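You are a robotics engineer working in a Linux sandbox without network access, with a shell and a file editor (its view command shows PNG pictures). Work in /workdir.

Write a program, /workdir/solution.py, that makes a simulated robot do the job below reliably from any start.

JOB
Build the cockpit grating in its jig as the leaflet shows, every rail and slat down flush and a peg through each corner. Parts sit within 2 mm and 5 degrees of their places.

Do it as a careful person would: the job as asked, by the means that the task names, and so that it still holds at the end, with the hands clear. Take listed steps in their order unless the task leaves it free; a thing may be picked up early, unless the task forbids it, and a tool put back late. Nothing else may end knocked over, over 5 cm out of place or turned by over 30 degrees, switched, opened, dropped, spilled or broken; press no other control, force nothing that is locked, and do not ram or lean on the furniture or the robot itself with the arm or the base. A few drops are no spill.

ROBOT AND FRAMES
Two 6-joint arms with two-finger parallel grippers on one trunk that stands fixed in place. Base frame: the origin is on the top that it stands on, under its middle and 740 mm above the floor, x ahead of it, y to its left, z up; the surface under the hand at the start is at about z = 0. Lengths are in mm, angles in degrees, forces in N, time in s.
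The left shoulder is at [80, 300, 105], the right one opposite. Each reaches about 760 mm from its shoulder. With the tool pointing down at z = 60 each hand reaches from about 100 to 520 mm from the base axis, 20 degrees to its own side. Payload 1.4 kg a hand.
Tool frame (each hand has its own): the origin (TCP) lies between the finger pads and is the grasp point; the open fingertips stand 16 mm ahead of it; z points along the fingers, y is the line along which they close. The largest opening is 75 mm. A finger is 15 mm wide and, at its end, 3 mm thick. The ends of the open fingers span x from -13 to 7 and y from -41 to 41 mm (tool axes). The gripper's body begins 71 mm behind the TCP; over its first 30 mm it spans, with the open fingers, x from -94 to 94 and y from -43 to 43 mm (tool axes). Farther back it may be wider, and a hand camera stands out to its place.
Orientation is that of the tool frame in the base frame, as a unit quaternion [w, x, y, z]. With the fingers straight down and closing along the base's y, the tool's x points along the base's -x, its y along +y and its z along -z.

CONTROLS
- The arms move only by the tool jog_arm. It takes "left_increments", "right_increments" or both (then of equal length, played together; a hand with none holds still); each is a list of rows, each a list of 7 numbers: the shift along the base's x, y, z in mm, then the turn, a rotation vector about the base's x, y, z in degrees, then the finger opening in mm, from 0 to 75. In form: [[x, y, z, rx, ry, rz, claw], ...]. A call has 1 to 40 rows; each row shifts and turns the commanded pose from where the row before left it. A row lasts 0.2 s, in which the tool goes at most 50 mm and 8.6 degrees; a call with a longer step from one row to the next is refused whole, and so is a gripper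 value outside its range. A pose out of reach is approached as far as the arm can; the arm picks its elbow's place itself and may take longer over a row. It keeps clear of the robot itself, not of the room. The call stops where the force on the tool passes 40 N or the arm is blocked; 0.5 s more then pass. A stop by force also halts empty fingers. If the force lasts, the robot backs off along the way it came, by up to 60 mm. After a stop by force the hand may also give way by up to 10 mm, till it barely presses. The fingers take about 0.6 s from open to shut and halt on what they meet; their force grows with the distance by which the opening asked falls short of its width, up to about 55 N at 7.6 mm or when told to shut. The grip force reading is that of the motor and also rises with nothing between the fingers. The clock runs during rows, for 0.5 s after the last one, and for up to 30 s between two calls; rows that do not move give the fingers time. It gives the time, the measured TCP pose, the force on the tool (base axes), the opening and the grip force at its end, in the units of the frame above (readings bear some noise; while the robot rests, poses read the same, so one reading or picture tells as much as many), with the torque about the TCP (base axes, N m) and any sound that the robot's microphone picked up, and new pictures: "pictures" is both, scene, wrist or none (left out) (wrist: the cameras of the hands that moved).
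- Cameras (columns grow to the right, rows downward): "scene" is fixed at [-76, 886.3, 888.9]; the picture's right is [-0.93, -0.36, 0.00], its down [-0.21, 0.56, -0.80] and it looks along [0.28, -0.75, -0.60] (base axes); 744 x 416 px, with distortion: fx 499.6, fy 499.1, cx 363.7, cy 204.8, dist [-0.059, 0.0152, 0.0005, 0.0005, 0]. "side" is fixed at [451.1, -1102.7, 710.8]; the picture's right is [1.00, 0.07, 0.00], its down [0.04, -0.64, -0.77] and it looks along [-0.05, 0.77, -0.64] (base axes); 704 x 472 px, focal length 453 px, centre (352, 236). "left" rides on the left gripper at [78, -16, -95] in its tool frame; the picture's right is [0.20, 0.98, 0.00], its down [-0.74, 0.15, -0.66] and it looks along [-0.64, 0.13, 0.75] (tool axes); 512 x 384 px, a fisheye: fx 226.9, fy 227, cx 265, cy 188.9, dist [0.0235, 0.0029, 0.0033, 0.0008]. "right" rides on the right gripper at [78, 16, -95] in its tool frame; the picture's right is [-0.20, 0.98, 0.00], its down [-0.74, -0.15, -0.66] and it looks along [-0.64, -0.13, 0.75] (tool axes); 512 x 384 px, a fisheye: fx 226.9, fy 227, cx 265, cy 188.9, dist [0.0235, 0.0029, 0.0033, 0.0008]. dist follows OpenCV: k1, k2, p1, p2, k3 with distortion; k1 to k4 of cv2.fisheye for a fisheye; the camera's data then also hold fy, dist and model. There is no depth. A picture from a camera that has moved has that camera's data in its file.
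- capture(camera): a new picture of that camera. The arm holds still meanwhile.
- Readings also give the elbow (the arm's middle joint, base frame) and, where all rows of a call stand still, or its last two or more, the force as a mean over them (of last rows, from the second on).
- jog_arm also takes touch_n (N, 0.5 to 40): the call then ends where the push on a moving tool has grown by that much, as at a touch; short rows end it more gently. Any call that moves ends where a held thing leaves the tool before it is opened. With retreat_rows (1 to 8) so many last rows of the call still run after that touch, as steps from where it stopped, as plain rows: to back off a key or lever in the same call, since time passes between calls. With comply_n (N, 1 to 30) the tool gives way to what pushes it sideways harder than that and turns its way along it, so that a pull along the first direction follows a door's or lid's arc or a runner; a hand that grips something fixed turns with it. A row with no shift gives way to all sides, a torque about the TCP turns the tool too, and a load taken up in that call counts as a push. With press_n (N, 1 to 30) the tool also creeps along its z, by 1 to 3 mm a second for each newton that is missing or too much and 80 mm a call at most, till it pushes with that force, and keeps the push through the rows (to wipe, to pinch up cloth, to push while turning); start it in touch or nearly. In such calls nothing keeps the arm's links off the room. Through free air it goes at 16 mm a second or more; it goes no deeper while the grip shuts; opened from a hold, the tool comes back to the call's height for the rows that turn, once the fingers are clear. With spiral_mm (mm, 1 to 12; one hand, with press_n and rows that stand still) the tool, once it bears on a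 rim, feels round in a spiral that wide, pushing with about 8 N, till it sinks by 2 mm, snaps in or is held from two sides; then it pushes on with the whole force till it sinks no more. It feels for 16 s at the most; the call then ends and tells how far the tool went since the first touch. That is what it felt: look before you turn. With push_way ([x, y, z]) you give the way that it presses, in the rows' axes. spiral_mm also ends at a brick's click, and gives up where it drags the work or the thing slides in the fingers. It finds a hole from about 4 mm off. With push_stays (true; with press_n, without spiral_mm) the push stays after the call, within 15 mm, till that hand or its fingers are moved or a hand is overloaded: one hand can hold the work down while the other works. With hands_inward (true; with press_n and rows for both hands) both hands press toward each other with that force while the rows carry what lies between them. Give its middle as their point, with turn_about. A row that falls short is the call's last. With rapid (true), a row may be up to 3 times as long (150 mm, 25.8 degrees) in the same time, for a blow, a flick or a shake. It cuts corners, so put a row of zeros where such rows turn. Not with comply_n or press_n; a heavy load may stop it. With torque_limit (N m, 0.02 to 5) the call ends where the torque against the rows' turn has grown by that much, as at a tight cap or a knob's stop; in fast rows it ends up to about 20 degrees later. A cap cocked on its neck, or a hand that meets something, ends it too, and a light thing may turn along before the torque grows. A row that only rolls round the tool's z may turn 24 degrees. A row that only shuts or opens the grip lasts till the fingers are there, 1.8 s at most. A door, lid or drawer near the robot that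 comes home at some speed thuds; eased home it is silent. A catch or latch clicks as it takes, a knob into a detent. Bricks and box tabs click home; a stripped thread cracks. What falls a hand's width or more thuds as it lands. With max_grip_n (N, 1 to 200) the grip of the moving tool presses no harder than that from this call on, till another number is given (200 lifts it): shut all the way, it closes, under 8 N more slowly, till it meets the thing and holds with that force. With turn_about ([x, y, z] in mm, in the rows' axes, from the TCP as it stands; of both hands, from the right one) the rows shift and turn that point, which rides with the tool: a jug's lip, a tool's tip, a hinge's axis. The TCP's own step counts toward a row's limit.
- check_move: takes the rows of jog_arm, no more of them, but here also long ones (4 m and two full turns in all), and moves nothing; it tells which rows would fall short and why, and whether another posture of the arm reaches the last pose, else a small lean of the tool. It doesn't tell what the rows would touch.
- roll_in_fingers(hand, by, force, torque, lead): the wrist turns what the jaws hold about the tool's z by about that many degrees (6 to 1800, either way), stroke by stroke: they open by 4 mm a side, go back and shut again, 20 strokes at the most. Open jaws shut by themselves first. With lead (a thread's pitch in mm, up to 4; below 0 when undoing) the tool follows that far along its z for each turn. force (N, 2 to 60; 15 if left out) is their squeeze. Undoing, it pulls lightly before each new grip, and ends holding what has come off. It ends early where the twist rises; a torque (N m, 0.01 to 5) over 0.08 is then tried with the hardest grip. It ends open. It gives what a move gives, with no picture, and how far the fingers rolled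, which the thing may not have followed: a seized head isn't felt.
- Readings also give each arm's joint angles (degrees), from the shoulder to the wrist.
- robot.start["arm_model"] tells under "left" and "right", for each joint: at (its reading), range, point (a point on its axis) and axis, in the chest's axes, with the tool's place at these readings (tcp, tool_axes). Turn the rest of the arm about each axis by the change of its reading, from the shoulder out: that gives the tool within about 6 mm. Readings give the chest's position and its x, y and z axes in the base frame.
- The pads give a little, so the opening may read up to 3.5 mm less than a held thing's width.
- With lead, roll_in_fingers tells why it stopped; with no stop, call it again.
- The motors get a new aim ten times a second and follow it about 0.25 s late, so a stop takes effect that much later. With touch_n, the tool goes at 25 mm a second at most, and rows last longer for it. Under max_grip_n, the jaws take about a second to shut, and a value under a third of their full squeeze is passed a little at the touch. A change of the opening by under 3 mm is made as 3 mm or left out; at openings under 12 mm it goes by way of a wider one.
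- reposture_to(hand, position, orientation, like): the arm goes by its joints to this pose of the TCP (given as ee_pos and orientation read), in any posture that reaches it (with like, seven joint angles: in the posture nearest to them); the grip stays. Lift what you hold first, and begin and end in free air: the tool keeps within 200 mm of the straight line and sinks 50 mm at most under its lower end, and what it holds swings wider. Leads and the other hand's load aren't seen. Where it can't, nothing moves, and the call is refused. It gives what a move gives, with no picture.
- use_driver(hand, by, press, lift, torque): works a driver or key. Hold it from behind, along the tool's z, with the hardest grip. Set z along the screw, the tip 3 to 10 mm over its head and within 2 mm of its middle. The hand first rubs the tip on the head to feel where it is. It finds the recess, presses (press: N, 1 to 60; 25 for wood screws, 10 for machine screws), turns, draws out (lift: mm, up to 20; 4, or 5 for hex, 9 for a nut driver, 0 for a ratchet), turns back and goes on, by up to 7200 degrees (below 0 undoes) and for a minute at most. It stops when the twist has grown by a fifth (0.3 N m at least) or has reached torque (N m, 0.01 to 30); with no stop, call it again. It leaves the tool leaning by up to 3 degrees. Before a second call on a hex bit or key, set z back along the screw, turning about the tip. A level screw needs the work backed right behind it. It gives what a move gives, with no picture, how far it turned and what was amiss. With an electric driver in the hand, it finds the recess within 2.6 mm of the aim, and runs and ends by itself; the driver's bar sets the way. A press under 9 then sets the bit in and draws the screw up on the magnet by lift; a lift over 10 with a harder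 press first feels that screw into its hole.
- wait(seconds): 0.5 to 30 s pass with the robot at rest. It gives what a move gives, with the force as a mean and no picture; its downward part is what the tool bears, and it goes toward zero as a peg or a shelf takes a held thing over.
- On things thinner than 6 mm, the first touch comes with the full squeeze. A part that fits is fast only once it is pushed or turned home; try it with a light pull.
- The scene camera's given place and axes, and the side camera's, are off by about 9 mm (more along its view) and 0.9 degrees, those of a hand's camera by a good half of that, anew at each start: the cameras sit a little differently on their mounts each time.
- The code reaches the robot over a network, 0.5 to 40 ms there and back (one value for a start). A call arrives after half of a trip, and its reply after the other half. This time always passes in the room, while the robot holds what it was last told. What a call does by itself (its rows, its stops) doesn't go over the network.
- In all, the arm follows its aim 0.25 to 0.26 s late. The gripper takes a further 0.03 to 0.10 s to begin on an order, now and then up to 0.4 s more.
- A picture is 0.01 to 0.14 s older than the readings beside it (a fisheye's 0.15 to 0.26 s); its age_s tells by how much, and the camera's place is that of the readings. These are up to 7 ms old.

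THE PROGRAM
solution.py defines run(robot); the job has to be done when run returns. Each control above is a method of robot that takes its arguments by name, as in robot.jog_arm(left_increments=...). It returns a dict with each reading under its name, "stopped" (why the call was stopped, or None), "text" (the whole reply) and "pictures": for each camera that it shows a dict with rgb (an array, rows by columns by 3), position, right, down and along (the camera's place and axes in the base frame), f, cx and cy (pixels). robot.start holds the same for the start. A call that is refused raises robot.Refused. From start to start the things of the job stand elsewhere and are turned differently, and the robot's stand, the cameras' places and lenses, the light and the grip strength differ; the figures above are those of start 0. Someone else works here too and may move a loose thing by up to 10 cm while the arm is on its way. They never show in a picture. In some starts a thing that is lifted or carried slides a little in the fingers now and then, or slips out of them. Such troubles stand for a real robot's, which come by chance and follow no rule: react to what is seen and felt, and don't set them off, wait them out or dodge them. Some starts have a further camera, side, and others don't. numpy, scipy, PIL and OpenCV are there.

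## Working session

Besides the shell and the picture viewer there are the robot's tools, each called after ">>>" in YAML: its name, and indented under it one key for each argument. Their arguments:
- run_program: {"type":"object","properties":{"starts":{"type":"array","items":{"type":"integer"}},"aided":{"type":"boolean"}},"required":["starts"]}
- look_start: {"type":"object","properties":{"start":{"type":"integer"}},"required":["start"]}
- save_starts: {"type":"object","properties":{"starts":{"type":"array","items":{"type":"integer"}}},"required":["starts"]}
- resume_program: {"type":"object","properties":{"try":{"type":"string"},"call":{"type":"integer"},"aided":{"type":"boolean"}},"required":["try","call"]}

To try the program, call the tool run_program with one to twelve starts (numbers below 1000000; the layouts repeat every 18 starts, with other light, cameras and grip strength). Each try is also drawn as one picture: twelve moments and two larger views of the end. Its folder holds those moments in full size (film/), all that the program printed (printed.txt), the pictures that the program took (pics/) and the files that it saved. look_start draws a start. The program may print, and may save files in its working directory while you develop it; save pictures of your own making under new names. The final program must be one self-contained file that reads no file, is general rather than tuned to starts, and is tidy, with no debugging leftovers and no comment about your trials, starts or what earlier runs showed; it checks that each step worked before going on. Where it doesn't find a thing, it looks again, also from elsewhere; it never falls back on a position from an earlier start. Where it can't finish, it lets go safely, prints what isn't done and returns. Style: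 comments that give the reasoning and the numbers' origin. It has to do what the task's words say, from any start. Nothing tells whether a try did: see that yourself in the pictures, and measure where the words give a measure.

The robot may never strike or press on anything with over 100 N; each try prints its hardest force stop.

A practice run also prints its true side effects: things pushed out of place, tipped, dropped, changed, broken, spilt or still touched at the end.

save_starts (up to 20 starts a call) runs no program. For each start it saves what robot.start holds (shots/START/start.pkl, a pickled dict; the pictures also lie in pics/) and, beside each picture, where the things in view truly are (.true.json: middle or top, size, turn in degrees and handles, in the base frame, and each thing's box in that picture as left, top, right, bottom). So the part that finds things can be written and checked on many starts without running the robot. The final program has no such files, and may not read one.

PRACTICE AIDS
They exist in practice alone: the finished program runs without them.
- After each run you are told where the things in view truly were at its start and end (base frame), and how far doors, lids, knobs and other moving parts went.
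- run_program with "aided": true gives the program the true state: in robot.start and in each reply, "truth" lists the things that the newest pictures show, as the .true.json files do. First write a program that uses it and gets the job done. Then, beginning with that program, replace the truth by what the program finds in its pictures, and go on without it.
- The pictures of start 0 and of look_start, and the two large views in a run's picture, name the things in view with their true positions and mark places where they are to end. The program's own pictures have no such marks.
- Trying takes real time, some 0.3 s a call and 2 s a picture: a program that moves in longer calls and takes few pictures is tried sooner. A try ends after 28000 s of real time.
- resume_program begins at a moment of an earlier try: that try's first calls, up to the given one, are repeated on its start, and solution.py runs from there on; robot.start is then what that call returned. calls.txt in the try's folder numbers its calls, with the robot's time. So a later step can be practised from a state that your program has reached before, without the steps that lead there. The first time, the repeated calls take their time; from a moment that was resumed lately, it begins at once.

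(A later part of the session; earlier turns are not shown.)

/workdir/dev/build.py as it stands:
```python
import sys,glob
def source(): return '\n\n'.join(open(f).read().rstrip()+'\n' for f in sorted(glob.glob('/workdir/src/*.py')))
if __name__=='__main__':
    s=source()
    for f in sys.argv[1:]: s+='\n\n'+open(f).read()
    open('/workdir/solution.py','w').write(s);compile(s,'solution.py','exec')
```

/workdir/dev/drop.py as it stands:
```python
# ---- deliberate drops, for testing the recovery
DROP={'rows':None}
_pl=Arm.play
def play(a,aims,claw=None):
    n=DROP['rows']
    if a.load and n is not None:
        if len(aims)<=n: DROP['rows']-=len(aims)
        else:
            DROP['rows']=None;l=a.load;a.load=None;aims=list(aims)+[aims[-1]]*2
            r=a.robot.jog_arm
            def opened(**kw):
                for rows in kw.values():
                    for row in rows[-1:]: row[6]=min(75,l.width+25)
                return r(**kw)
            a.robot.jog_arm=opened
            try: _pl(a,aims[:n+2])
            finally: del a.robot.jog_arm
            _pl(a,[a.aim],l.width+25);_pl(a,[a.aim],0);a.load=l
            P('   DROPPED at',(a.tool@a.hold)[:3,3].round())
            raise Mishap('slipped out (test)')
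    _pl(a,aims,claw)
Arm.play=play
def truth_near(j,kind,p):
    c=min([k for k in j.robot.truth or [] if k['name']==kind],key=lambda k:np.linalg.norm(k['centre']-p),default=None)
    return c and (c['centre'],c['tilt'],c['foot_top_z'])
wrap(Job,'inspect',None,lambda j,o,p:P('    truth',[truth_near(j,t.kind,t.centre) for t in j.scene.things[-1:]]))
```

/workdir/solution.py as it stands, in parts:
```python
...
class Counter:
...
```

>>> run_program:
  starts: [4,5,8,9,10,14,15,17]
  aided: true

```text
start 4: the program ran to its end; ended at 943 s after 513 calls; force stops 0; side effects: none; picture: runs/039_start4/film.png
truly, at the start (base frame, mm): long rail middle [253.0, -33.0, 10.0], turned 10.0 degrees; long rail middle [406.0, 44.0, 10.0], turned 1.0 degrees; short rail middle [282.0, -467.0, 10.0], turned -88.0 degrees; short rail middle [161.0, -522.0, 10.0], turned -120.0 degrees; corner peg middle [561.0, -656.0, 17.0], turned 150.0 degrees; corner peg middle [510.0, -319.0, 17.0], turned -160.0 degrees; corner peg middle [353.0, -587.0, 17.0], turned 117.0 degrees; corner peg middle [680.0, -433.0, 17.0], turned -111.0 degrees; long bearer middle [330.0, 239.0, 10.0], turned -158.0 degrees; long bearer middle [395.0, 153.0, 10.0], turned 0.0 degrees; long bearer middle [537.0, 94.0, 10.0], turned -180.0 degrees; cross slat middle [335.0, -469.0, 10.0], turned -89.0 degrees; cross slat middle [457.0, -419.0, 10.0], turned -99.0 degrees; cross slat middle [305.0, -703.0, 10.0], turned 72.0 degrees; cross slat middle [513.0, -451.0, 10.0], turned -88.0 degrees; cross slat middle [569.0, -463.0, 10.0], turned 96.0 degrees
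truly, at the end (base frame, mm): long rail middle [396.0, -281.0, 22.0], turned 0.0 degrees; long rail middle [395.0, -101.0, 22.0], turned -180.0 degrees; short rail middle [263.0, -191.0, 22.0], turned -90.0 degrees; short rail middle [528.0, -191.0, 22.0], turned 90.0 degrees; corner peg middle [263.0, -101.0, 29.0], turned -127.0 degrees; corner peg middle [527.0, -281.0, 29.0], turned -139.0 degrees; corner peg middle [263.0, -281.0, 29.0], turned 162.0 degrees; corner peg middle [527.0, -101.0, 29.0], turned -49.0 degrees; long bearer middle [395.0, -233.0, 22.0], turned -180.0 degrees; long bearer middle [395.0, -191.0, 22.0], turned 0.0 degrees; long bearer middle [395.0, -149.0, 22.0], turned -180.0 degrees; cross slat middle [438.0, -191.0, 22.0], turned -90.0 degrees; cross slat middle [396.0, -191.0, 22.0], turned 90.0 degrees; cross slat middle [480.0, -191.0, 22.0], turned -90.0 degrees; cross slat middle [354.0, -191.0, 22.0], turned 90.0 degrees; cross slat middle [312.0, -191.0, 22.0], turned -90.0 degrees
The grating is built.

start 5: the program ran to its end; ended at 1415 s after 702 calls; force stops 0; side effects: none; picture: runs/039_start5/film.png
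truly, at the start (base frame, mm): long rail middle [303.0, -33.0, 10.0], turned 173.0 degrees; long rail middle [374.0, 42.0, 10.0], turned -3.0 degrees; short rail middle [182.0, -509.0, 10.0], turned 144.0 degrees; short rail middle [309.0, -452.0, 10.0], turned 90.0 degrees; corner peg middle [156.0, -367.0, 17.0], turned -108.0 degrees; corner peg middle [341.0, -592.0, 17.0], turned -94.0 degrees; corner peg middle [576.0, -549.0, 17.0], turned 51.0 degrees; corner peg middle [597.0, -515.0, 17.0], turned -4.0 degrees; long bearer middle [336.0, 114.0, 10.0], turned 0.0 degrees; long bearer middle [436.0, 298.0, 10.0], turned -174.0 degrees; long bearer middle [379.0, 212.0, 10.0], turned 166.0 degrees; cross slat middle [377.0, -455.0, 10.0], turned -90.0 degrees; cross slat middle [417.0, -422.0, 10.0], turned -88.0 degrees; cross slat middle [535.0, -425.0, 10.0], turned -95.0 degrees; cross slat middle [707.0, -576.0, 10.0], turned 110.0 degrees; cross slat middle [467.0, -447.0, 10.0], turned 88.0 degrees
truly, at the end (base frame, mm): long rail middle [395.0, -100.0, 22.0], turned -180.0 degrees; long rail middle [395.0, -281.0, 22.0], turned 0.0 degrees; short rail middle [263.0, -190.0, 22.0], turned -90.0 degrees; short rail middle [528.0, -190.0, 22.0], turned 90.0 degrees; corner peg middle [263.0, -100.0, 29.0], turned -14.0 degrees; corner peg middle [263.0, -280.0, 29.0], turned -40.0 degrees; corner peg middle [527.0, -280.0, 29.0], turned 87.0 degrees; corner peg middle [527.0, -100.0, 29.0], turned 43.0 degrees; long bearer middle [395.0, -149.0, 22.0], turned 0.0 degrees; long bearer middle [395.0, -233.0, 22.0], turned -180.0 degrees; long bearer middle [395.0, -191.0, 22.0], turned 180.0 degrees; cross slat middle [437.0, -190.0, 22.0],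 turned 90.0 degrees; cross slat middle [353.0, -190.0, 22.0], turned 90.0 degrees; cross slat middle [311.0, -190.0, 22.0], turned -90.0 degrees; cross slat middle [395.0, -191.0, 22.0], turned -90.0 degrees; cross slat middle [479.0, -190.0, 22.0], turned -90.0 degrees
The grating is built.

start 8: the program ran to its end; ended at 989 s after 537 calls; force stops 0; side effects: none; picture: runs/039_start8/film.png
truly, at the start (base frame, mm): long rail middle [219.0, -50.0, 10.0], turned -178.0 degrees; long rail middle [279.0, 11.0, 10.0], turned 2.0 degrees; short rail middle [0.0, -477.0, 10.0], turned 112.0 degrees; short rail middle [186.0, -425.0, 10.0], turned 80.0 degrees; corner peg middle [427.0, -539.0, 17.0], turned 114.0 degrees; corner peg middle [582.0, -606.0, 17.0], turned -115.0 degrees; corner peg middle [154.0, -593.0, 17.0], turned 99.0 degrees; corner peg middle [142.0, -560.0, 17.0], turned 177.0 degrees; long bearer middle [322.0, 64.0, 10.0], turned 2.0 degrees; long bearer middle [238.0, 113.0, 10.0], turned 2.0 degrees; long bearer middle [278.0, 295.0, 10.0], turned -167.0 degrees; cross slat middle [249.0, -411.0, 10.0], turned -92.0 degrees; cross slat middle [311.0, -465.0, 10.0], turned -79.0 degrees; cross slat middle [403.0, -702.0, 10.0], turned 34.0 degrees; cross slat middle [370.0, -429.0, 10.0], turned 95.0 degrees; cross slat middle [517.0, -523.0, 10.0], turned -87.0 degrees
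truly, at the end (base frame, mm): long rail middle [296.0, -100.0, 22.0], turned -180.0 degrees; long rail middle [296.0, -281.0, 22.0], turned 0.0 degrees; short rail middle [428.0, -190.0, 22.0], turned 90.0 degrees; short rail middle [163.0, -190.0, 22.0], turned -90.0 degrees; corner peg middle [163.0, -100.0, 29.0], turned -146.0 degrees; corner peg middle [163.0, -280.0, 29.0], turned -7.0 degrees; corner peg middle [427.0, -100.0, 29.0], turned -166.0 degrees; corner peg middle [428.0, -280.0, 29.0], turned -110.0 degrees; long bearer middle [296.0, -190.0, 22.0], turned 0.0 degrees; long bearer middle [296.0, -148.0, 22.0], turned 0.0 degrees; long bearer middle [296.0, -232.0, 22.0], turned -180.0 degrees; cross slat middle [254.0, -190.0, 22.0], turned 90.0 degrees; cross slat middle [338.0, -190.0, 22.0], turned 90.0 degrees; cross slat middle [212.0, -191.0, 22.0], turned 90.0 degrees; cross slat middle [380.0, -190.0, 22.0], turned 90.0 degrees; cross slat middle [296.0, -190.0, 22.0], turned -90.0 degrees
The grating is built.

start 9: the program ran to its end; ended at 1322 s after 694 calls; force stops 0; side effects: none; picture: runs/039_start9/film.png
truly, at the start (base frame, mm): long rail middle [360.0, -86.0, 10.0], turned -6.0 degrees; long rail middle [371.0, 5.0, 10.0], turned -1.0 degrees; short rail middle [174.0, -376.0, 10.0], turned -106.0 degrees; short rail middle [269.0, -468.0, 10.0], turned 99.0 degrees; corner peg middle [491.0, -563.0, 17.0], turned -80.0 degrees; corner peg middle [317.0, -694.0, 17.0], turned 84.0 degrees; corner peg middle [524.0, -483.0, 17.0], turned 125.0 degrees; corner peg middle [339.0, -560.0, 17.0], turned 15.0 degrees; long bearer middle [395.0, 52.0, 10.0], turned 0.0 degrees; long bearer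 middle [384.0, 94.0, 10.0], turned 3.0 degrees; long bearer middle [408.0, 230.0, 10.0], turned 169.0 degrees; cross slat middle [375.0, -469.0, 10.0], turned -92.0 degrees; cross slat middle [428.0, -496.0, 10.0], turned -94.0 degrees; cross slat middle [646.0, -606.0, 10.0], turned 164.0 degrees; cross slat middle [430.0, -727.0, 10.0], turned 168.0 degrees; cross slat middle [663.0, -532.0, 10.0], turned 10.0 degrees
truly, at the end (base frame, mm): long rail middle [395.0, -149.0, 22.0], turned 180.0 degrees; long rail middle [395.0, -330.0, 22.0], turned 0.0 degrees; short rail middle [263.0, -240.0, 22.0], turned -90.0 degrees; short rail middle [528.0, -240.0, 22.0], turned 90.0 degrees; corner peg middle [263.0, -150.0, 29.0], turned -10.0 degrees; corner peg middle [527.0, -330.0, 29.0], turned 145.0 degrees; corner peg middle [528.0, -150.0, 29.0], turned 166.0 degrees; corner peg middle [263.0, -330.0, 29.0], turned 52.0 degrees; long bearer middle [395.0, -282.0, 22.0], turned 0.0 degrees; long bearer middle [395.0, -240.0, 22.0], turned 0.0 degrees; long bearer middle [395.0, -198.0, 22.0], turned 180.0 degrees; cross slat middle [438.0, -240.0, 22.0], turned 90.0 degrees; cross slat middle [354.0, -240.0, 22.0], turned 90.0 degrees; cross slat middle [396.0, -240.0, 22.0], turned -90.0 degrees; cross slat middle [480.0, -241.0, 22.0], turned -90.0 degrees; cross slat middle [311.0, -239.0, 22.0], turned 90.0 degrees
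The grating is built.

start 10: the program ran to its end; ended at 1573 s after 778 calls; force stops 0; side effects: none; picture: runs/039_start10/film.png
truly, at the start (base frame, mm): long rail middle [417.0, 353.0, 10.0], turned -178.0 degrees; long rail middle [266.0, 441.0, 10.0], turned 172.0 degrees; short rail middle [146.0, 59.0, 10.0], turned -97.0 degrees; short rail middle [250.0, -11.0, 10.0], turned 110.0 degrees; corner peg middle [559.0, -316.0, 17.0], turned -140.0 degrees; corner peg middle [580.0, -249.0, 17.0], turned 72.0 degrees; corner peg middle [409.0, -52.0, 17.0], turned -93.0 degrees; corner peg middle [403.0, -268.0, 17.0], turned 69.0 degrees; long bearer middle [389.0, 514.0, 10.0], turned 2.0 degrees; long bearer middle [400.0, 571.0, 10.0], turned 6.0 degrees; long bearer middle [483.0, 714.0, 10.0], turned -47.0 degrees; cross slat middle [354.0, -39.0, 10.0], turned -75.0 degrees; cross slat middle [688.0, -106.0, 10.0], turned 126.0 degrees; cross slat middle [462.0, -24.0, 10.0], turned -96.0 degrees; cross slat middle [528.0, -39.0, 10.0], turned -91.0 degrees; cross slat middle [565.0, -45.0, 10.0], turned -90.0 degrees
truly, at the end (base frame, mm): long rail middle [394.0, 120.0, 22.0], turned 0.0 degrees; long rail middle [394.0, 301.0, 22.0], turned 180.0 degrees; short rail middle [262.0, 210.0, 22.0], turned -90.0 degrees; short rail middle [527.0, 211.0, 22.0], turned 90.0 degrees; corner peg middle [527.0, 301.0, 29.0], turned -53.0 degrees; corner peg middle [262.0, 300.0, 29.0], turned -136.0 degrees; corner peg middle [527.0, 121.0, 29.0], turned -87.0 degrees; corner peg middle [262.0, 120.0, 29.0], turned 104.0 degrees; long bearer middle [394.0, 169.0, 22.0], turned 0.0 degrees; long bearer middle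 [394.0, 253.0, 22.0], turned 0.0 degrees; long bearer middle [394.0, 211.0, 22.0], turned -180.0 degrees; cross slat middle [352.0, 210.0, 22.0], turned -90.0 degrees; cross slat middle [394.0, 211.0, 22.0], turned 90.0 degrees; cross slat middle [436.0, 211.0, 22.0], turned -90.0 degrees; cross slat middle [310.0, 210.0, 22.0], turned -90.0 degrees; cross slat middle [478.0, 211.0, 22.0], turned -90.0 degrees
The grating is built.

start 14: the program ran to its end; ended at 1375 s after 696 calls; force stops 0; side effects: none; picture: runs/039_start14/film.png
truly, at the start (base frame, mm): long rail middle [392.0, -20.0, 10.0], turned -174.0 degrees; long rail middle [402.0, 56.0, 10.0], turned 180.0 degrees; short rail middle [244.0, -429.0, 10.0], turned -92.0 degrees; short rail middle [324.0, -426.0, 10.0], turned 85.0 degrees; corner peg middle [611.0, -582.0, 17.0], turned -22.0 degrees; corner peg middle [235.0, -575.0, 17.0], turned 88.0 degrees; corner peg middle [569.0, -419.0, 17.0], turned 104.0 degrees; corner peg middle [443.0, -530.0, 17.0], turned 32.0 degrees; long bearer middle [374.0, 134.0, 10.0], turned 4.0 degrees; long bearer middle [395.0, 338.0, 10.0], turned 169.0 degrees; long bearer middle [429.0, 220.0, 10.0], turned -1.0 degrees; cross slat middle [150.0, -370.0, 10.0], turned 79.0 degrees; cross slat middle [395.0, -455.0, 10.0], turned -96.0 degrees; cross slat middle [384.0, -699.0, 10.0], turned -5.0 degrees; cross slat middle [504.0, -401.0, 10.0], turned 90.0 degrees; cross slat middle [685.0, -505.0, 10.0], turned -169.0 degrees
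truly, at the end (base frame, mm): long rail middle [396.0, -280.0, 22.0], turned 0.0 degrees; long rail middle [395.0, -99.0, 22.0], turned 180.0 degrees; short rail middle [528.0, -190.0, 22.0], turned 90.0 degrees; short rail middle [263.0, -190.0, 22.0], turned -90.0 degrees; corner peg middle [527.0, -280.0, 29.0], turned 18.0 degrees; corner peg middle [263.0, -280.0, 29.0], turned 143.0 degrees; corner peg middle [528.0, -100.0, 29.0], turned 140.0 degrees; corner peg middle [263.0, -100.0, 29.0], turned 104.0 degrees; long bearer middle [396.0, -190.0, 22.0], turned 0.0 degrees; long bearer middle [396.0, -232.0, 22.0], turned 0.0 degrees; long bearer middle [396.0, -148.0, 22.0], turned 0.0 degrees; cross slat middle [438.0, -190.0, 22.0], turned 90.0 degrees; cross slat middle [480.0, -190.0, 22.0], turned -90.0 degrees; cross slat middle [353.0, -189.0, 22.0], turned 90.0 degrees; cross slat middle [312.0, -190.0, 22.0], turned 90.0 degrees; cross slat middle [396.0, -190.0, 22.0], turned -90.0 degrees
The grating is built.

start 15: the program ran to its end; ended at 1376 s after 714 calls; force stops 0; side effects: none; picture: runs/039_start15/film.png
truly, at the start (base frame, mm): long rail middle [380.0, 75.0, 10.0], turned 175.0 degrees; long rail middle [354.0, 158.0, 10.0], turned -1.0 degrees; short rail middle [247.0, -352.0, 10.0], turned -90.0 degrees; short rail middle [307.0, -371.0, 10.0], turned 92.0 degrees; corner peg middle [695.0, -340.0, 17.0], turned -149.0 degrees; corner peg middle [527.0, -534.0, 17.0], turned 171.0 degrees; corner peg middle [663.0, -410.0, 17.0], turned -38.0 degrees; corner peg middle [518.0, -219.0, 17.0], turned 105.0 degrees; long bearer middle [358.0, 209.0, 10.0], turned 0.0 degrees; long bearer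 middle [368.0, 265.0, 10.0], turned -8.0 degrees; long bearer middle [524.0, 367.0, 10.0], turned 9.0 degrees; cross slat middle [175.0, -286.0, 10.0], turned 108.0 degrees; cross slat middle [388.0, -309.0, 10.0], turned 98.0 degrees; cross slat middle [438.0, -344.0, 10.0], turned -89.0 degrees; cross slat middle [487.0, -357.0, 10.0], turned 89.0 degrees; cross slat middle [568.0, -358.0, 10.0], turned -99.0 degrees
truly, at the end (base frame, mm): long rail middle [396.0, 1.0, 22.0], turned 180.0 degrees; long rail middle [396.0, -180.0, 22.0], turned 0.0 degrees; short rail middle [263.0, -90.0, 22.0], turned -90.0 degrees; short rail middle [528.0, -90.0, 22.0], turned 90.0 degrees; corner peg middle [527.0, 0.0, 29.0], turned 11.0 degrees; corner peg middle [528.0, -180.0, 29.0], turned -139.0 degrees; corner peg middle [263.0, -180.0, 29.0], turned 1.0 degrees; corner peg middle [264.0, 0.0, 29.0], turned 136.0 degrees; long bearer middle [395.0, -89.0, 22.0], turned 0.0 degrees; long bearer middle [395.0, -131.0, 22.0], turned 0.0 degrees; long bearer middle [396.0, -47.0, 22.0], turned 0.0 degrees; cross slat middle [396.0, -89.0, 22.0], turned -90.0 degrees; cross slat middle [354.0, -90.0, 22.0], turned -90.0 degrees; cross slat middle [438.0, -90.0, 22.0], turned 90.0 degrees; cross slat middle [480.0, -90.0, 22.0], turned -90.0 degrees; cross slat middle [312.0, -89.0, 22.0], turned 90.0 degrees
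The grating is built.

start 17: the program ran to its end; ended at 1417 s after 724 calls; force stops 0; side effects: none; picture: runs/039_start17/film.png
truly, at the start (base frame, mm): long rail middle [383.0, -29.0, 10.0], turned 175.0 degrees; long rail middle [399.0, 53.0, 10.0], turned -1.0 degrees; short rail middle [119.0, -512.0, 10.0], turned -20.0 degrees; short rail middle [290.0, -422.0, 10.0], turned 94.0 degrees; corner peg middle [313.0, -680.0, 17.0], turned -60.0 degrees; corner peg middle [652.0, -518.0, 17.0], turned -87.0 degrees; corner peg middle [355.0, -733.0, 17.0], turned 83.0 degrees; corner peg middle [349.0, -532.0, 17.0], turned 114.0 degrees; long bearer middle [273.0, 116.0, 10.0], turned 1.0 degrees; long bearer middle [395.0, 153.0, 10.0], turned 0.0 degrees; long bearer middle [321.0, 235.0, 10.0], turned -8.0 degrees; cross slat middle [399.0, -400.0, 10.0], turned -95.0 degrees; cross slat middle [434.0, -642.0, 10.0], turned -4.0 degrees; cross slat middle [456.0, -446.0, 10.0], turned -82.0 degrees; cross slat middle [613.0, -648.0, 10.0], turned 98.0 degrees; cross slat middle [655.0, -430.0, 10.0], turned -18.0 degrees
truly, at the end (base frame, mm): long rail middle [396.0, -99.0, 22.0], turned 180.0 degrees; long rail middle [396.0, -281.0, 22.0], turned 0.0 degrees; short rail middle [528.0, -190.0, 22.0], turned 90.0 degrees; short rail middle [263.0, -190.0, 22.0], turned -90.0 degrees; corner peg middle [263.0, -100.0, 29.0], turned 33.0 degrees; corner peg middle [528.0, -100.0, 29.0], turned 13.0 degrees; corner peg middle [527.0, -281.0, 29.0], turned 146.0 degrees; corner peg middle [264.0, -280.0, 29.0], turned 166.0 degrees; long bearer middle [396.0, -232.0, 22.0], turned 180.0 degrees; long bearer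 middle [396.0, -190.0, 22.0], turned 0.0 degrees; long bearer middle [396.0, -148.0, 22.0], turned 0.0 degrees; cross slat middle [396.0, -190.0, 22.0], turned -90.0 degrees; cross slat middle [438.0, -191.0, 22.0], turned 90.0 degrees; cross slat middle [480.0, -191.0, 22.0], turned 90.0 degrees; cross slat middle [312.0, -189.0, 22.0], turned -90.0 degrees; cross slat middle [354.0, -190.0, 22.0], turned 90.0 degrees
The grating is built.
```

```bash
cd /workdir && python dev/build.py && wc solution.py && python dev/s.py 039 2>&1 | tail -60
```

```text
  2647  17443 139198 solution.py
039_start10  S50 50:lr(255,439)lW+ 71:lr(405,351)lD 88:lr(185,658)lW+ 111:sr(134,57)lW+ 131:sr(238,-12)l[!!139 stopped in row 5 (left hand): the held thing left the tool; the][139 !the short rail slipped out][139 lost sr(238,-13)]I 147:sr(237,-10)l[160 !slipped out (test)][160 lost sr(478,142)]I 167:sr(462,119)lW[188 rej sr(515,210)]+ 192:cp(390,-269)rW+ 213:cp(397,-53)lW+ 236:cp(568,-250)rD 254:cp(146,142)lW[275 rej cp(251,298)]+ 279:cp(547,-318)rD 297:cp(391,23)lW+ 318:lb(389,569)lW+ 339:lb(378,511)lW+ 360:SWING[368 lost lb(445,644)]I 376:lb(438,671)lD 395:lb(422,604)lW+ 417:cs(342,-40)lW+ 440:cs(450,-25)l[452 !slipped out (test)][452 lost cs(460,114)]I 459:cs(464,68)r~D[476 lost cs(236,-122)]I 480:cs(238,-119)l[494 !slipped out (test)][494 lost cs(424,108)]I 501:cs(516,-40)r[505 lost cs(454,27)][505 !something has been moved]I 510:cs(452,31)l[518 lost cs(451,29)][518 !the grip missed]I 524:cs(450,32)l[532 lost cs(450,31)][532 !the grip missed]I 540:cs(450,33)r[548 lost cs(448,33)][548 !the grip missed]I 554:cs(448,36)l[563 lost cs(448,36)][563 !the grip missed]I 568:cs(447,38)l[577 lost cs(448,38)][577 !the grip missed]I 583:cs(517,-41)rW+ 607:cs(553,-46)rD 626:cs(354,-78)lW+ 648:cs(448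,36)rD[665 lost cs(248,-34)]I 669:cs(248,-32)l~W+ 692:SWING[700 lost cs(656,-135)]I 707:cs(655,-125)rD 726:cs(428,-32)lD 746:cs(452,-24)lW+ 770:CHECK #778 t1572 END cpu 201 mem 379 open {} 

039_start14  S50 50:lr(390,57)rW+ 71:lr(380,-19)rD 88:lr(110,-697)rW+ 111:sr(314,-425)rW+ 133:sr(233,-428)rW+ 157:cp(433,-528)rW+ 180:cp(224,-574)rW+ 202:cp(558,-416)rW+ 223:cp(602,-579)rW+ 246:lb(361,136)rW+ 270:lb(416,222)lW+ 292:lb(382,340)lD 310:lb(339,73)rW+ 332:cs(385,-453)rW+ 353:cs(494,-398)r[365 !slipped out (test)][365 lost cs(462,-249)]I 371:cs(493,-283)rD[387 lost cs(547,222)]I 392:cs(374,-697)r[407 !slipped out (test)][407 lost cs(451,-244)]I 413:cs(490,-307)rD[429 lost cs(501,136)]I 435:cs(551,223)lW+ 457:cs(140,-368)rWW[493 rej cs(426,-188)]+ 497:cs(675,-501)rD 520:cs(331,-696)rWW+ 552:cs(503,136)lD[570 lost cs(569,296)]I 574:cs(565,290)l[587 !slipped out (test)][587 lost cs(415,-105)]I 594:cs(453,11)lD[611 lost cs(466,205)]I 616:cs(465,203)lD[632 lost cs(616,252)]I 638:cs(614,249)l[650 !slipped out (test)][650 lost cs(449,-86)]I 664:cs(467,-44)r~W+ 688:CHECK #696 t1374 END cpu 201 mem 365 open {} 

039_start15  S50 50:lr(380,78)lW+ 73:lr(354,161)rW+ 101:sr(248,-348)rW+ 123:sr(309,-366)rW+ 146:cp(518,-214)rW+ 166:cp(529,-529)rW+ 192:cp(664,-405)rD 213:cp(418,-606)rW+ 234:cp(696,-334)r~D 251:cp(511,162)lW+ 277:lb(524,371)lW+ 300:lb(358,213)lW+ 324:lb(368,269)l[336 !slipped out (test)][336 lost lb(458,31)]I 343:lb(457,69)r[355 !slipped out (test)][355 lost lb(443,-35)]I 362:lb(452,-19)rD[379 lost lb(255,-472)]I 384:lb(255,-471)r[!!392 stopped in row 6 (right hand): the held thing left the tool; th][392 !the long bearer slipped out][392 lost lb(253,-471)]I 398:lb(255,-466)rW+ 421:cs(488,-352)rW+ 445:cs(439,-339)rW+ 467:cs(390,-304)rWWW+ 511:cs(176,-281)r[523 !slipped out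 (test)][523 lost cs(292,-175)]I 529:cs(270,-204)rWWW[566 !the part doesn't go in]D~[574 lost cs(427,-327)]I 578:CHECK 584:cs(427,-327)r[596 !slipped out (test)][596 lost cs(411,-119)]I 603:cs(422,-160)r[!!613 stopped in row 4 (right hand): the held thing left the tool; th][613 !the cross slat slipped out][613 lost cs(395,-96)]I 619:cs(409,-160)rD 636:cs(404,-344)rW+ 657:cs(570,-353)rD 676:cs(221,135)r[684 !the fingers were held up] 684:cs(221,134)rW+ 706:CHECK #714 t1375 END cpu 190 mem 340 open {} 

039_start17  S50 50:lr(385,-28)rW+ 71:lr(401,53)r~W+ 92:sr(295,-421)rW+ 112:sr(124,-512)r[124 !slipped out (test)][124 lost sr(523,-264)]I 130:sr(529,-317)rW+ 153:cp(354,-530)rW+ 173:cp(320,-678)rW+ 196:cp(362,-731)rW+ 219:cp(657,-515)rD 237:cp(536,-455)rW+ 257:lb(275,117)r[!!267 stopped in row 5 (right hand): the held thing left the tool; th][267 !the long bearer slipped out][267 lost lb(356,11)]I 273:lb(397,154)r[288 !slipped out (test)][288 lost lb(445,-90)]I 296:lb(323,236)lW+ 322:lb(308,42)l[!!330 stopped in row 6 (left hand): the held thing left the tool; the][330 !the long bearer slipped out][330 lost lb(308,47)]I 336:lb(302,45)lD[352 lost lb(395,231)]I 356:lb(392,227)l[366 lost lb(450,18)]D[374 lost lb(481,303)]I 380:lb(478,298)lD 397:lb(186,-80)r[410 !slipped out (test)][410 lost lb(232,-87)]I 416:lb(212,-82)rW+ 437:lb(436,-6)lD[454 lost lb(528,189)]I 458:lb(525,185)lD 475:lb(155,-71)r[!!486 stopped in row 5 (right hand): the held thing left the tool; th][486 !the arm was stopped] S522 522:lb(216,-61)lD[539 lost lb(489,190)]I 544:lb(487,187)lD 561:lb(398,38)rW+ 587:cs(461,-444)rW+ 608:cs(404,-399)rW~+ 629:cs(441,-640)rW+ 655:cs(660,-427)rW+ 676:cs(620,-645)r~~D 693:cs(177,-700)rW+ 717:CHECK #724 t1417 END cpu 203 mem 361 open {} 

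039_start4  S50 50:lr(245,-32)rW+ 70:lr(399,42)lD 88:lr(132,-15)rW+ 111:sr(150,-520)rW+ 135:sr(271,-466)r[147 !slipped out (test)][147 lost sr(292,-248)]I 153:sr(294,-280)rW+ 173:cp(500,-320)rW+ 196:cp(341,-587)rWpp+ 219:cp(549,-658)rD 236:cp(223,-716)rWp+ 261:cp(670,-435)r~D 281:cp(368,-694)rW+ 305:lb(390,152)rW+ 333:lb(531,92)lW+ 356:lb(325,239)rW+ 385:cs(324,-468)rW+ 406:cs(292,-702)rW+ 430:cs(503,-452)rW+ 458:cs(446,-420)rW+ 481:cs(558,-464)rW+ 506:CHECK #513 t943 END cpu 96 mem 358 open {} 

039_start5  S50 50:lr(370,38)r~W+ 72:lr(299,-35)rW+ 92:sr(302,-454)rW+ 115:sr(174,-510)r[117 lost sr(174,-510)][117 !something has been moved]I 121:sr(132,-596)rW+ 141:cp(332,-594)rWpp+ 166:cp(149,-368)rW+ 186:cp(567,-553)rWp+ 211:cp(589,-519)rW+ 234:lb(333,111)rW+ 258:lb(435,294)lD 276:lb(383,37)rW+ 298:lb(377,209)lD 316:lb(300,76)rW+ 338:cs(459,-449)rW+ 362:cs(528,-428)r[374 !slipped out (test)][374 lost cs(474,-254)]I 381:cs(499,-282)rD[398 lost cs(584,169)]I 403:cs(369,-457)rD 422:cs(410,-424)rW+ 444:cs(312,-563)rW+ 466:cs(587,171)l[481 !slipped out (test)][481 lost cs(343,-119)]I 489:cs(382,-65)l~D[506 lost cs(567,227)]I 510:cs(568,227)l[!!519 stopped in row 7 (left hand): the held thing left the tool; the][519 !the cross slat slipped out][519 lost cs(568,226)]I 525:cs(565,230)lD[!!537 stopped in row 6 (left hand): the held thing left the tool; the][537 !the cross slat slipped out][537 lost cs(445,207)]I 543:cs(427,242)lD[!!553 stopped in row 17 (left hand): the held thing left the tool; th][553 !the cross slat slipped out][553 lost cs(318,79)]I 559:cs(370,113)lD[575 lost cs(146,22)]I 579:cs(146,21)r[592 !slipped out (test)][592 lost cs(313,-66)]I 606:cs(281,-49)r~WW+ 643:SWING[648 lost cs(671,-602)]I 655:cs(664,-594)rD 672:cs(498,-437)rW+ 695:CHECK #702 t1414 END cpu 212 mem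 354 open {} 

039_start8  S50 50:lr(267,12)rW+ 72:lr(207,-48)rW+ 95:sr(-8,-476)rW+ 115:sr(177,-423)rW+ 136:cp(134,-559)rW+ 156:cp(146,-592)rW+ 179:cp(419,-536)r[181 lost cs(361,-427)][181 !something has been moved]I 185:cp(419,-536)rWpp+ 209:cp(574,-602)rD 227:cp(304,-690)rW+ 247:lb(310,66)rW+ 268:lb(225,114)rW+ 289:lb(264,297)lD 307:lb(238,113)rW+ 329:cs(302,-462)rW+ 350:cs(240,-409)rW+ 373:cs(415,-412)rW+ 395:cs(509,-519)r[407 !slipped out (test)][407 lost cs(354,-273)]I 413:cs(323,-319)r~D[429 lost cs(102,-526)]I 433:cs(106,-523)rW+ 455:cs(396,-699)r~D 472:cs(203,-701)rD 489:cs(210,-712)rWWW+ 530:CHECK #537 t988 END cpu 119 mem 364 open {} 

039_start9  S50 50:lr(356,-85)r[63 !slipped out (test)][63 lost lr(378,-129)]I 69:lr(367,4)rW+ 91:lr(366,-93)r[93 lost lr(367,-94)][93 !something has been moved]I 100:lr(396,-6)lD 117:lr(187,149)rW+ 144:sr(265,-468)rW+ 168:sr(169,-375)r[180 !slipped out (test)][180 lost sr(225,-328)]I 186:sr(202,-342)rW+ 210:cp(334,-560)rWp+ 232:cp(313,-694)rW+ 254:cp(520,-483)rW+ 277:cp(486,-563)rWppp+ 301:lb(392,52)r[315 !slipped out (test)][315 lost lb(397,-186)]I 322:lb(405,-199)rD[338 lost lb(406,4)]I 342:lb(381,94)rW+ 366:lb(405,230)lD 384:lb(138,-62)r[397 !slipped out (test)][397 lost lb(336,-165)]I 404:lb(310,-125)l~D[422 lost lb(286,249)]I 426:lb(284,247)lD 443:lb(176,68)rW+ 468:lb(405,5)lD[488 lost lb(296,195)]I 492:lb(308,199)lD 509:lb(315,63)rW+ 534:cs(424,-495)rW+ 555:cs(371,-468)rW+ 576:cs(425,-726)rW+ 599:cs(641,-606)rD~ 619:cs(481,-485)rW~+ 643:cs(659,-532)rD 662:cs(441,-424)rW+ 683:CHECK[689 rej cp(259,-329)]P #694 t1322 END cpu 186 mem 394 open {} 
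```

```bash
cd /workdir && python dev/build.py && wc solution.py && grep -n -i -E "trace|truth|debug|trial|start [0-9]|\(test\)|open\(|pickle|imwrite" solution.py | head -20; awk 'length>100' solution.py | wc -l; awk '{print length}' solution.py | sort -n | tail -3; python -m pyflakes solution.py 2>&1 | head
```

```text
  2647  17443 139198 solution.py
47:    s, c = np.linalg.norm(w), (np.trace(R) - 1) / 2
1165:            trial = Thing(JIG, align_jig(view, T))
1166:            share = confirm(scene, [view], trial, spread(1.5, [4, 4, 10]))
1168:                fits.append((score + share, view, trial.T))
1215:            trials = [Thing(LEAFLET, poses[scores.argmax()] @ shift(y=y) @ LEAFLET_LEAN) for y in (0, 20, -20)]
1216:            shares = [confirm(scene, views, trial, spread([0.3, 0.3, 2], [8, 10, 1])) for trial in trials]
1217:            scene.add(trials[np.argmax(shares)], spread(0.4, [3, 3, 1]))
1232:    points, trial = apply(rack.T, np.array([[x, 0, 20], [x - 14, 0, 20], [x + 14, 0, 20]])), Thing(PEG, rack.T @ shift(x))
1237:        weights.append(view.sight_of(trial) ** 3 * (view.margin(view.project(points)).min() > 3))
1284:            trials = sum(rivals.values(), [])
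1285:            shares = [confirm(scene, views, trial, doubt) + 0.04 * (trial.T[2, 2] > 0.9) for trial in trials]
1286:            winner, sure = trials[np.argmax(shares)], max(shares) > SURE
1371:    trials = [trial for kind in filter(scene.absent, BARS) for trial in likely_rests(scene, evidence, level, kind)]
1373:    shares = [confirm(scene, views, trial, doubt) for trial in trials]
1376:        trials.append(Thing(trials[k].kind, trials[k].T @ shift(along)))
1377:        shares.append(confirm(scene, views, trials[-1], doubt))
1378:    if trials and max(shares) <= SURE:
1379:        return trials[np.argmax(shares)].centre
1380:    if trials:
1381:        scene.add(trials[np.argmax(shares)], spread(1.0, 1.5))
294
133
134
135
python3.13: No module named pyflakes
```

```bash
cd /workdir; ls; ls src dev
```

```text
dev
pics
runs
shots
solution.py
src
start0
dev:
a.png
b.png
ba4.pkl
base0.py
boot0.pkl
boot_0.pkl
boot_1.pkl
boot_10.pkl
boot_12.pkl
boot_13.pkl
boot_14.pkl
boot_15.pkl
boot_16.pkl
boot_17.pkl
boot_2.pkl
boot_3.pkl
boot_4.pkl
boot_5.pkl
boot_6.pkl
boot_7.pkl
boot_8.pkl
boot_9.pkl
build.py
col.py
colours.pkl
drop.py
fallen.pkl
h.py
kin.py
layouts.png
layouts.py
lib.py
lying.pkl
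mock.py
mockrun
mont.py
o.py
pg.py
plib.py
rl.py
s.py
sv.py
t1.py
t10.py
t11.py
t12.py
t13.py
t14.py
t15.py
t16.py
t17.py
t18.py
t19.py
t2.py
t20.py
t21.py
t22.py
t23.py
t24.py
t25.py
t26.py
t27.py
t28.py
t29.py
t3.py
t30.py
t31.py
t32.py
t33.py
t34.py
t35.py
t36.py
t37.py
t38.py
t39.py
t4.py
t40.py
t41.py
t42.py
t43.py
t44.py
t45.py
t46.py
t47.py
t48.py
t49.py
t5.py
t50.py
t51.py
t52.py
t53.py
t54.py
t55.py
t56.py
t57.py
t58.py
t59.py
t6.py
t60.py
t61.py
t62.py
t63.py
t64.py
t65.py
t66.py
t67.py
t68.py
t69.py
t7.py
t70.py
t71.py
t72.py
t8.py
t9.py
top.py
trace.py
up.py
v.sh
vis0.py
vis1.py
w.py
world_0.pkl
world_1.pkl
world_10.pkl
world_12.pkl
world_13.pkl
world_14.pkl
world_15.pkl
world_16.pkl
world_17.pkl
world_2.pkl
world_3.pkl
world_4.pkl
world_5.pkl
world_6.pkl
world_7.pkl
world_8.pkl
world_9.pkl
x1.py
x2.py
x3.py
x4.py
x5.py
x6.py
x7.py
x8.py
x9.py
x_base.py
y1.py
y2.py
z.py
z_drop.py
z_full.py
z_lap.py
z_over.py

src:
10_frames.py
20_shapes.py
30_vision.py
40_scene.py
45_search.py
50_arm.py
55_room.py
60_plan.py
65_fitting.py
70_job.py
```

```bash
cd /workdir && cat > /tmp/unused.py <<'E'
import ast, re, collections
src=open('solution.py').read(); t=ast.parse(src)
names=collections.Counter()
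for n in ast.walk(t):
    if isinstance(n,ast.Name) and isinstance(n.ctx,ast.Load): names[n.id]+=1
    if isinstance(n,ast.Attribute) and isinstance(n.ctx,ast.Load): names[n.attr]+=1
for n in ast.walk(t):
    if isinstance(n,(ast.FunctionDef,ast.ClassDef)) and not names[n.name] and not n.name.startswith('__'): print('def',n.name,n.lineno)
    if isinstance(n,ast.Attribute) and isinstance(n.ctx,ast.Store) and not names[n.attr]: print('attr',n.attr,n.lineno)
for n in t.body:
    if isinstance(n,ast.Assign):
        for m in ast.walk(n):
            if isinstance(m,ast.Name) and isinstance(m.ctx,ast.Store) and not names[m.id]: print('const',m.id,m.lineno)
    if isinstance(n,(ast.Import,ast.ImportFrom)):
        for a in n.names:
            if not names[(a.asname or a.name).split('.')[0]]: print('import',a.name)
for f in ast.walk(t):
    if isinstance(f,ast.FunctionDef):
        loads={m.id for m in ast.walk(f) if isinstance(m,ast.Name) and isinstance(m.ctx,ast.Load)}
        for m in ast.walk(f):
            if isinstance(m,ast.Name) and isinstance(m.ctx,ast.Store) and m.id not in loads and m.id!='_': print('local',f.name,m.id,m.lineno)
        for a in f.args.args:
            if a.arg not in loads and a.arg!='self': print('arg',f.name,a.arg)
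E
python /tmp/unused.py; sed -n 1,40p solution.py; grep -n -i -E "each start|at start|run [0-9]|showed|was seen|observed|measured|practice|earlier" solution.py
```

```text
const BENCH 259
local match row 1087
local match row 1090
"""Build the cockpit grating in its jig.

The leaflet's order is kept: two long rails, two short rails, four corner pegs,
three long bearers, five cross slats.

Lengths are in mm, angles in radians unless multiplied by DEG. A pose is a 4x4
matrix; a twist is (rotation vector, shift) about a stated centre. Most helpers
also take whole stacks of poses, with NaN for what is out of reach.
"""
import collections
import contextlib
import functools
import itertools
import re

import cv2
import numpy as np
from numpy.lib.stride_tricks import sliding_window_view
from scipy.linalg import block_diag
from scipy.ndimage import gaussian_filter1d

DEG = np.pi / 180
HANDS = ("left", "right")


# ---------------------------------------------------------------- frames

def rot_axis(axis, angle):
    i, j = (axis + 1) % 3, (axis + 2) % 3
    R = np.zeros(np.shape(angle) + (3, 3))
    R[..., axis, axis] = 1
    R[..., i, i] = R[..., j, j] = np.cos(angle)
    R[..., j, i] = np.sin(angle)
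    R[..., i, j] = -R[..., j, i]
    return R


rot_x, rot_y, rot_z = (functools.partial(rot_axis, axis) for axis in range(3))


180:    the joints' sag under gravity and their backlash. They differ at each start
245:# The parts' outer sizes are the kit's; notches, holes and the jig were measured in
1408:        # By how much the last picture showed the hand to be off its calibrated pose; it holds nearby.
```

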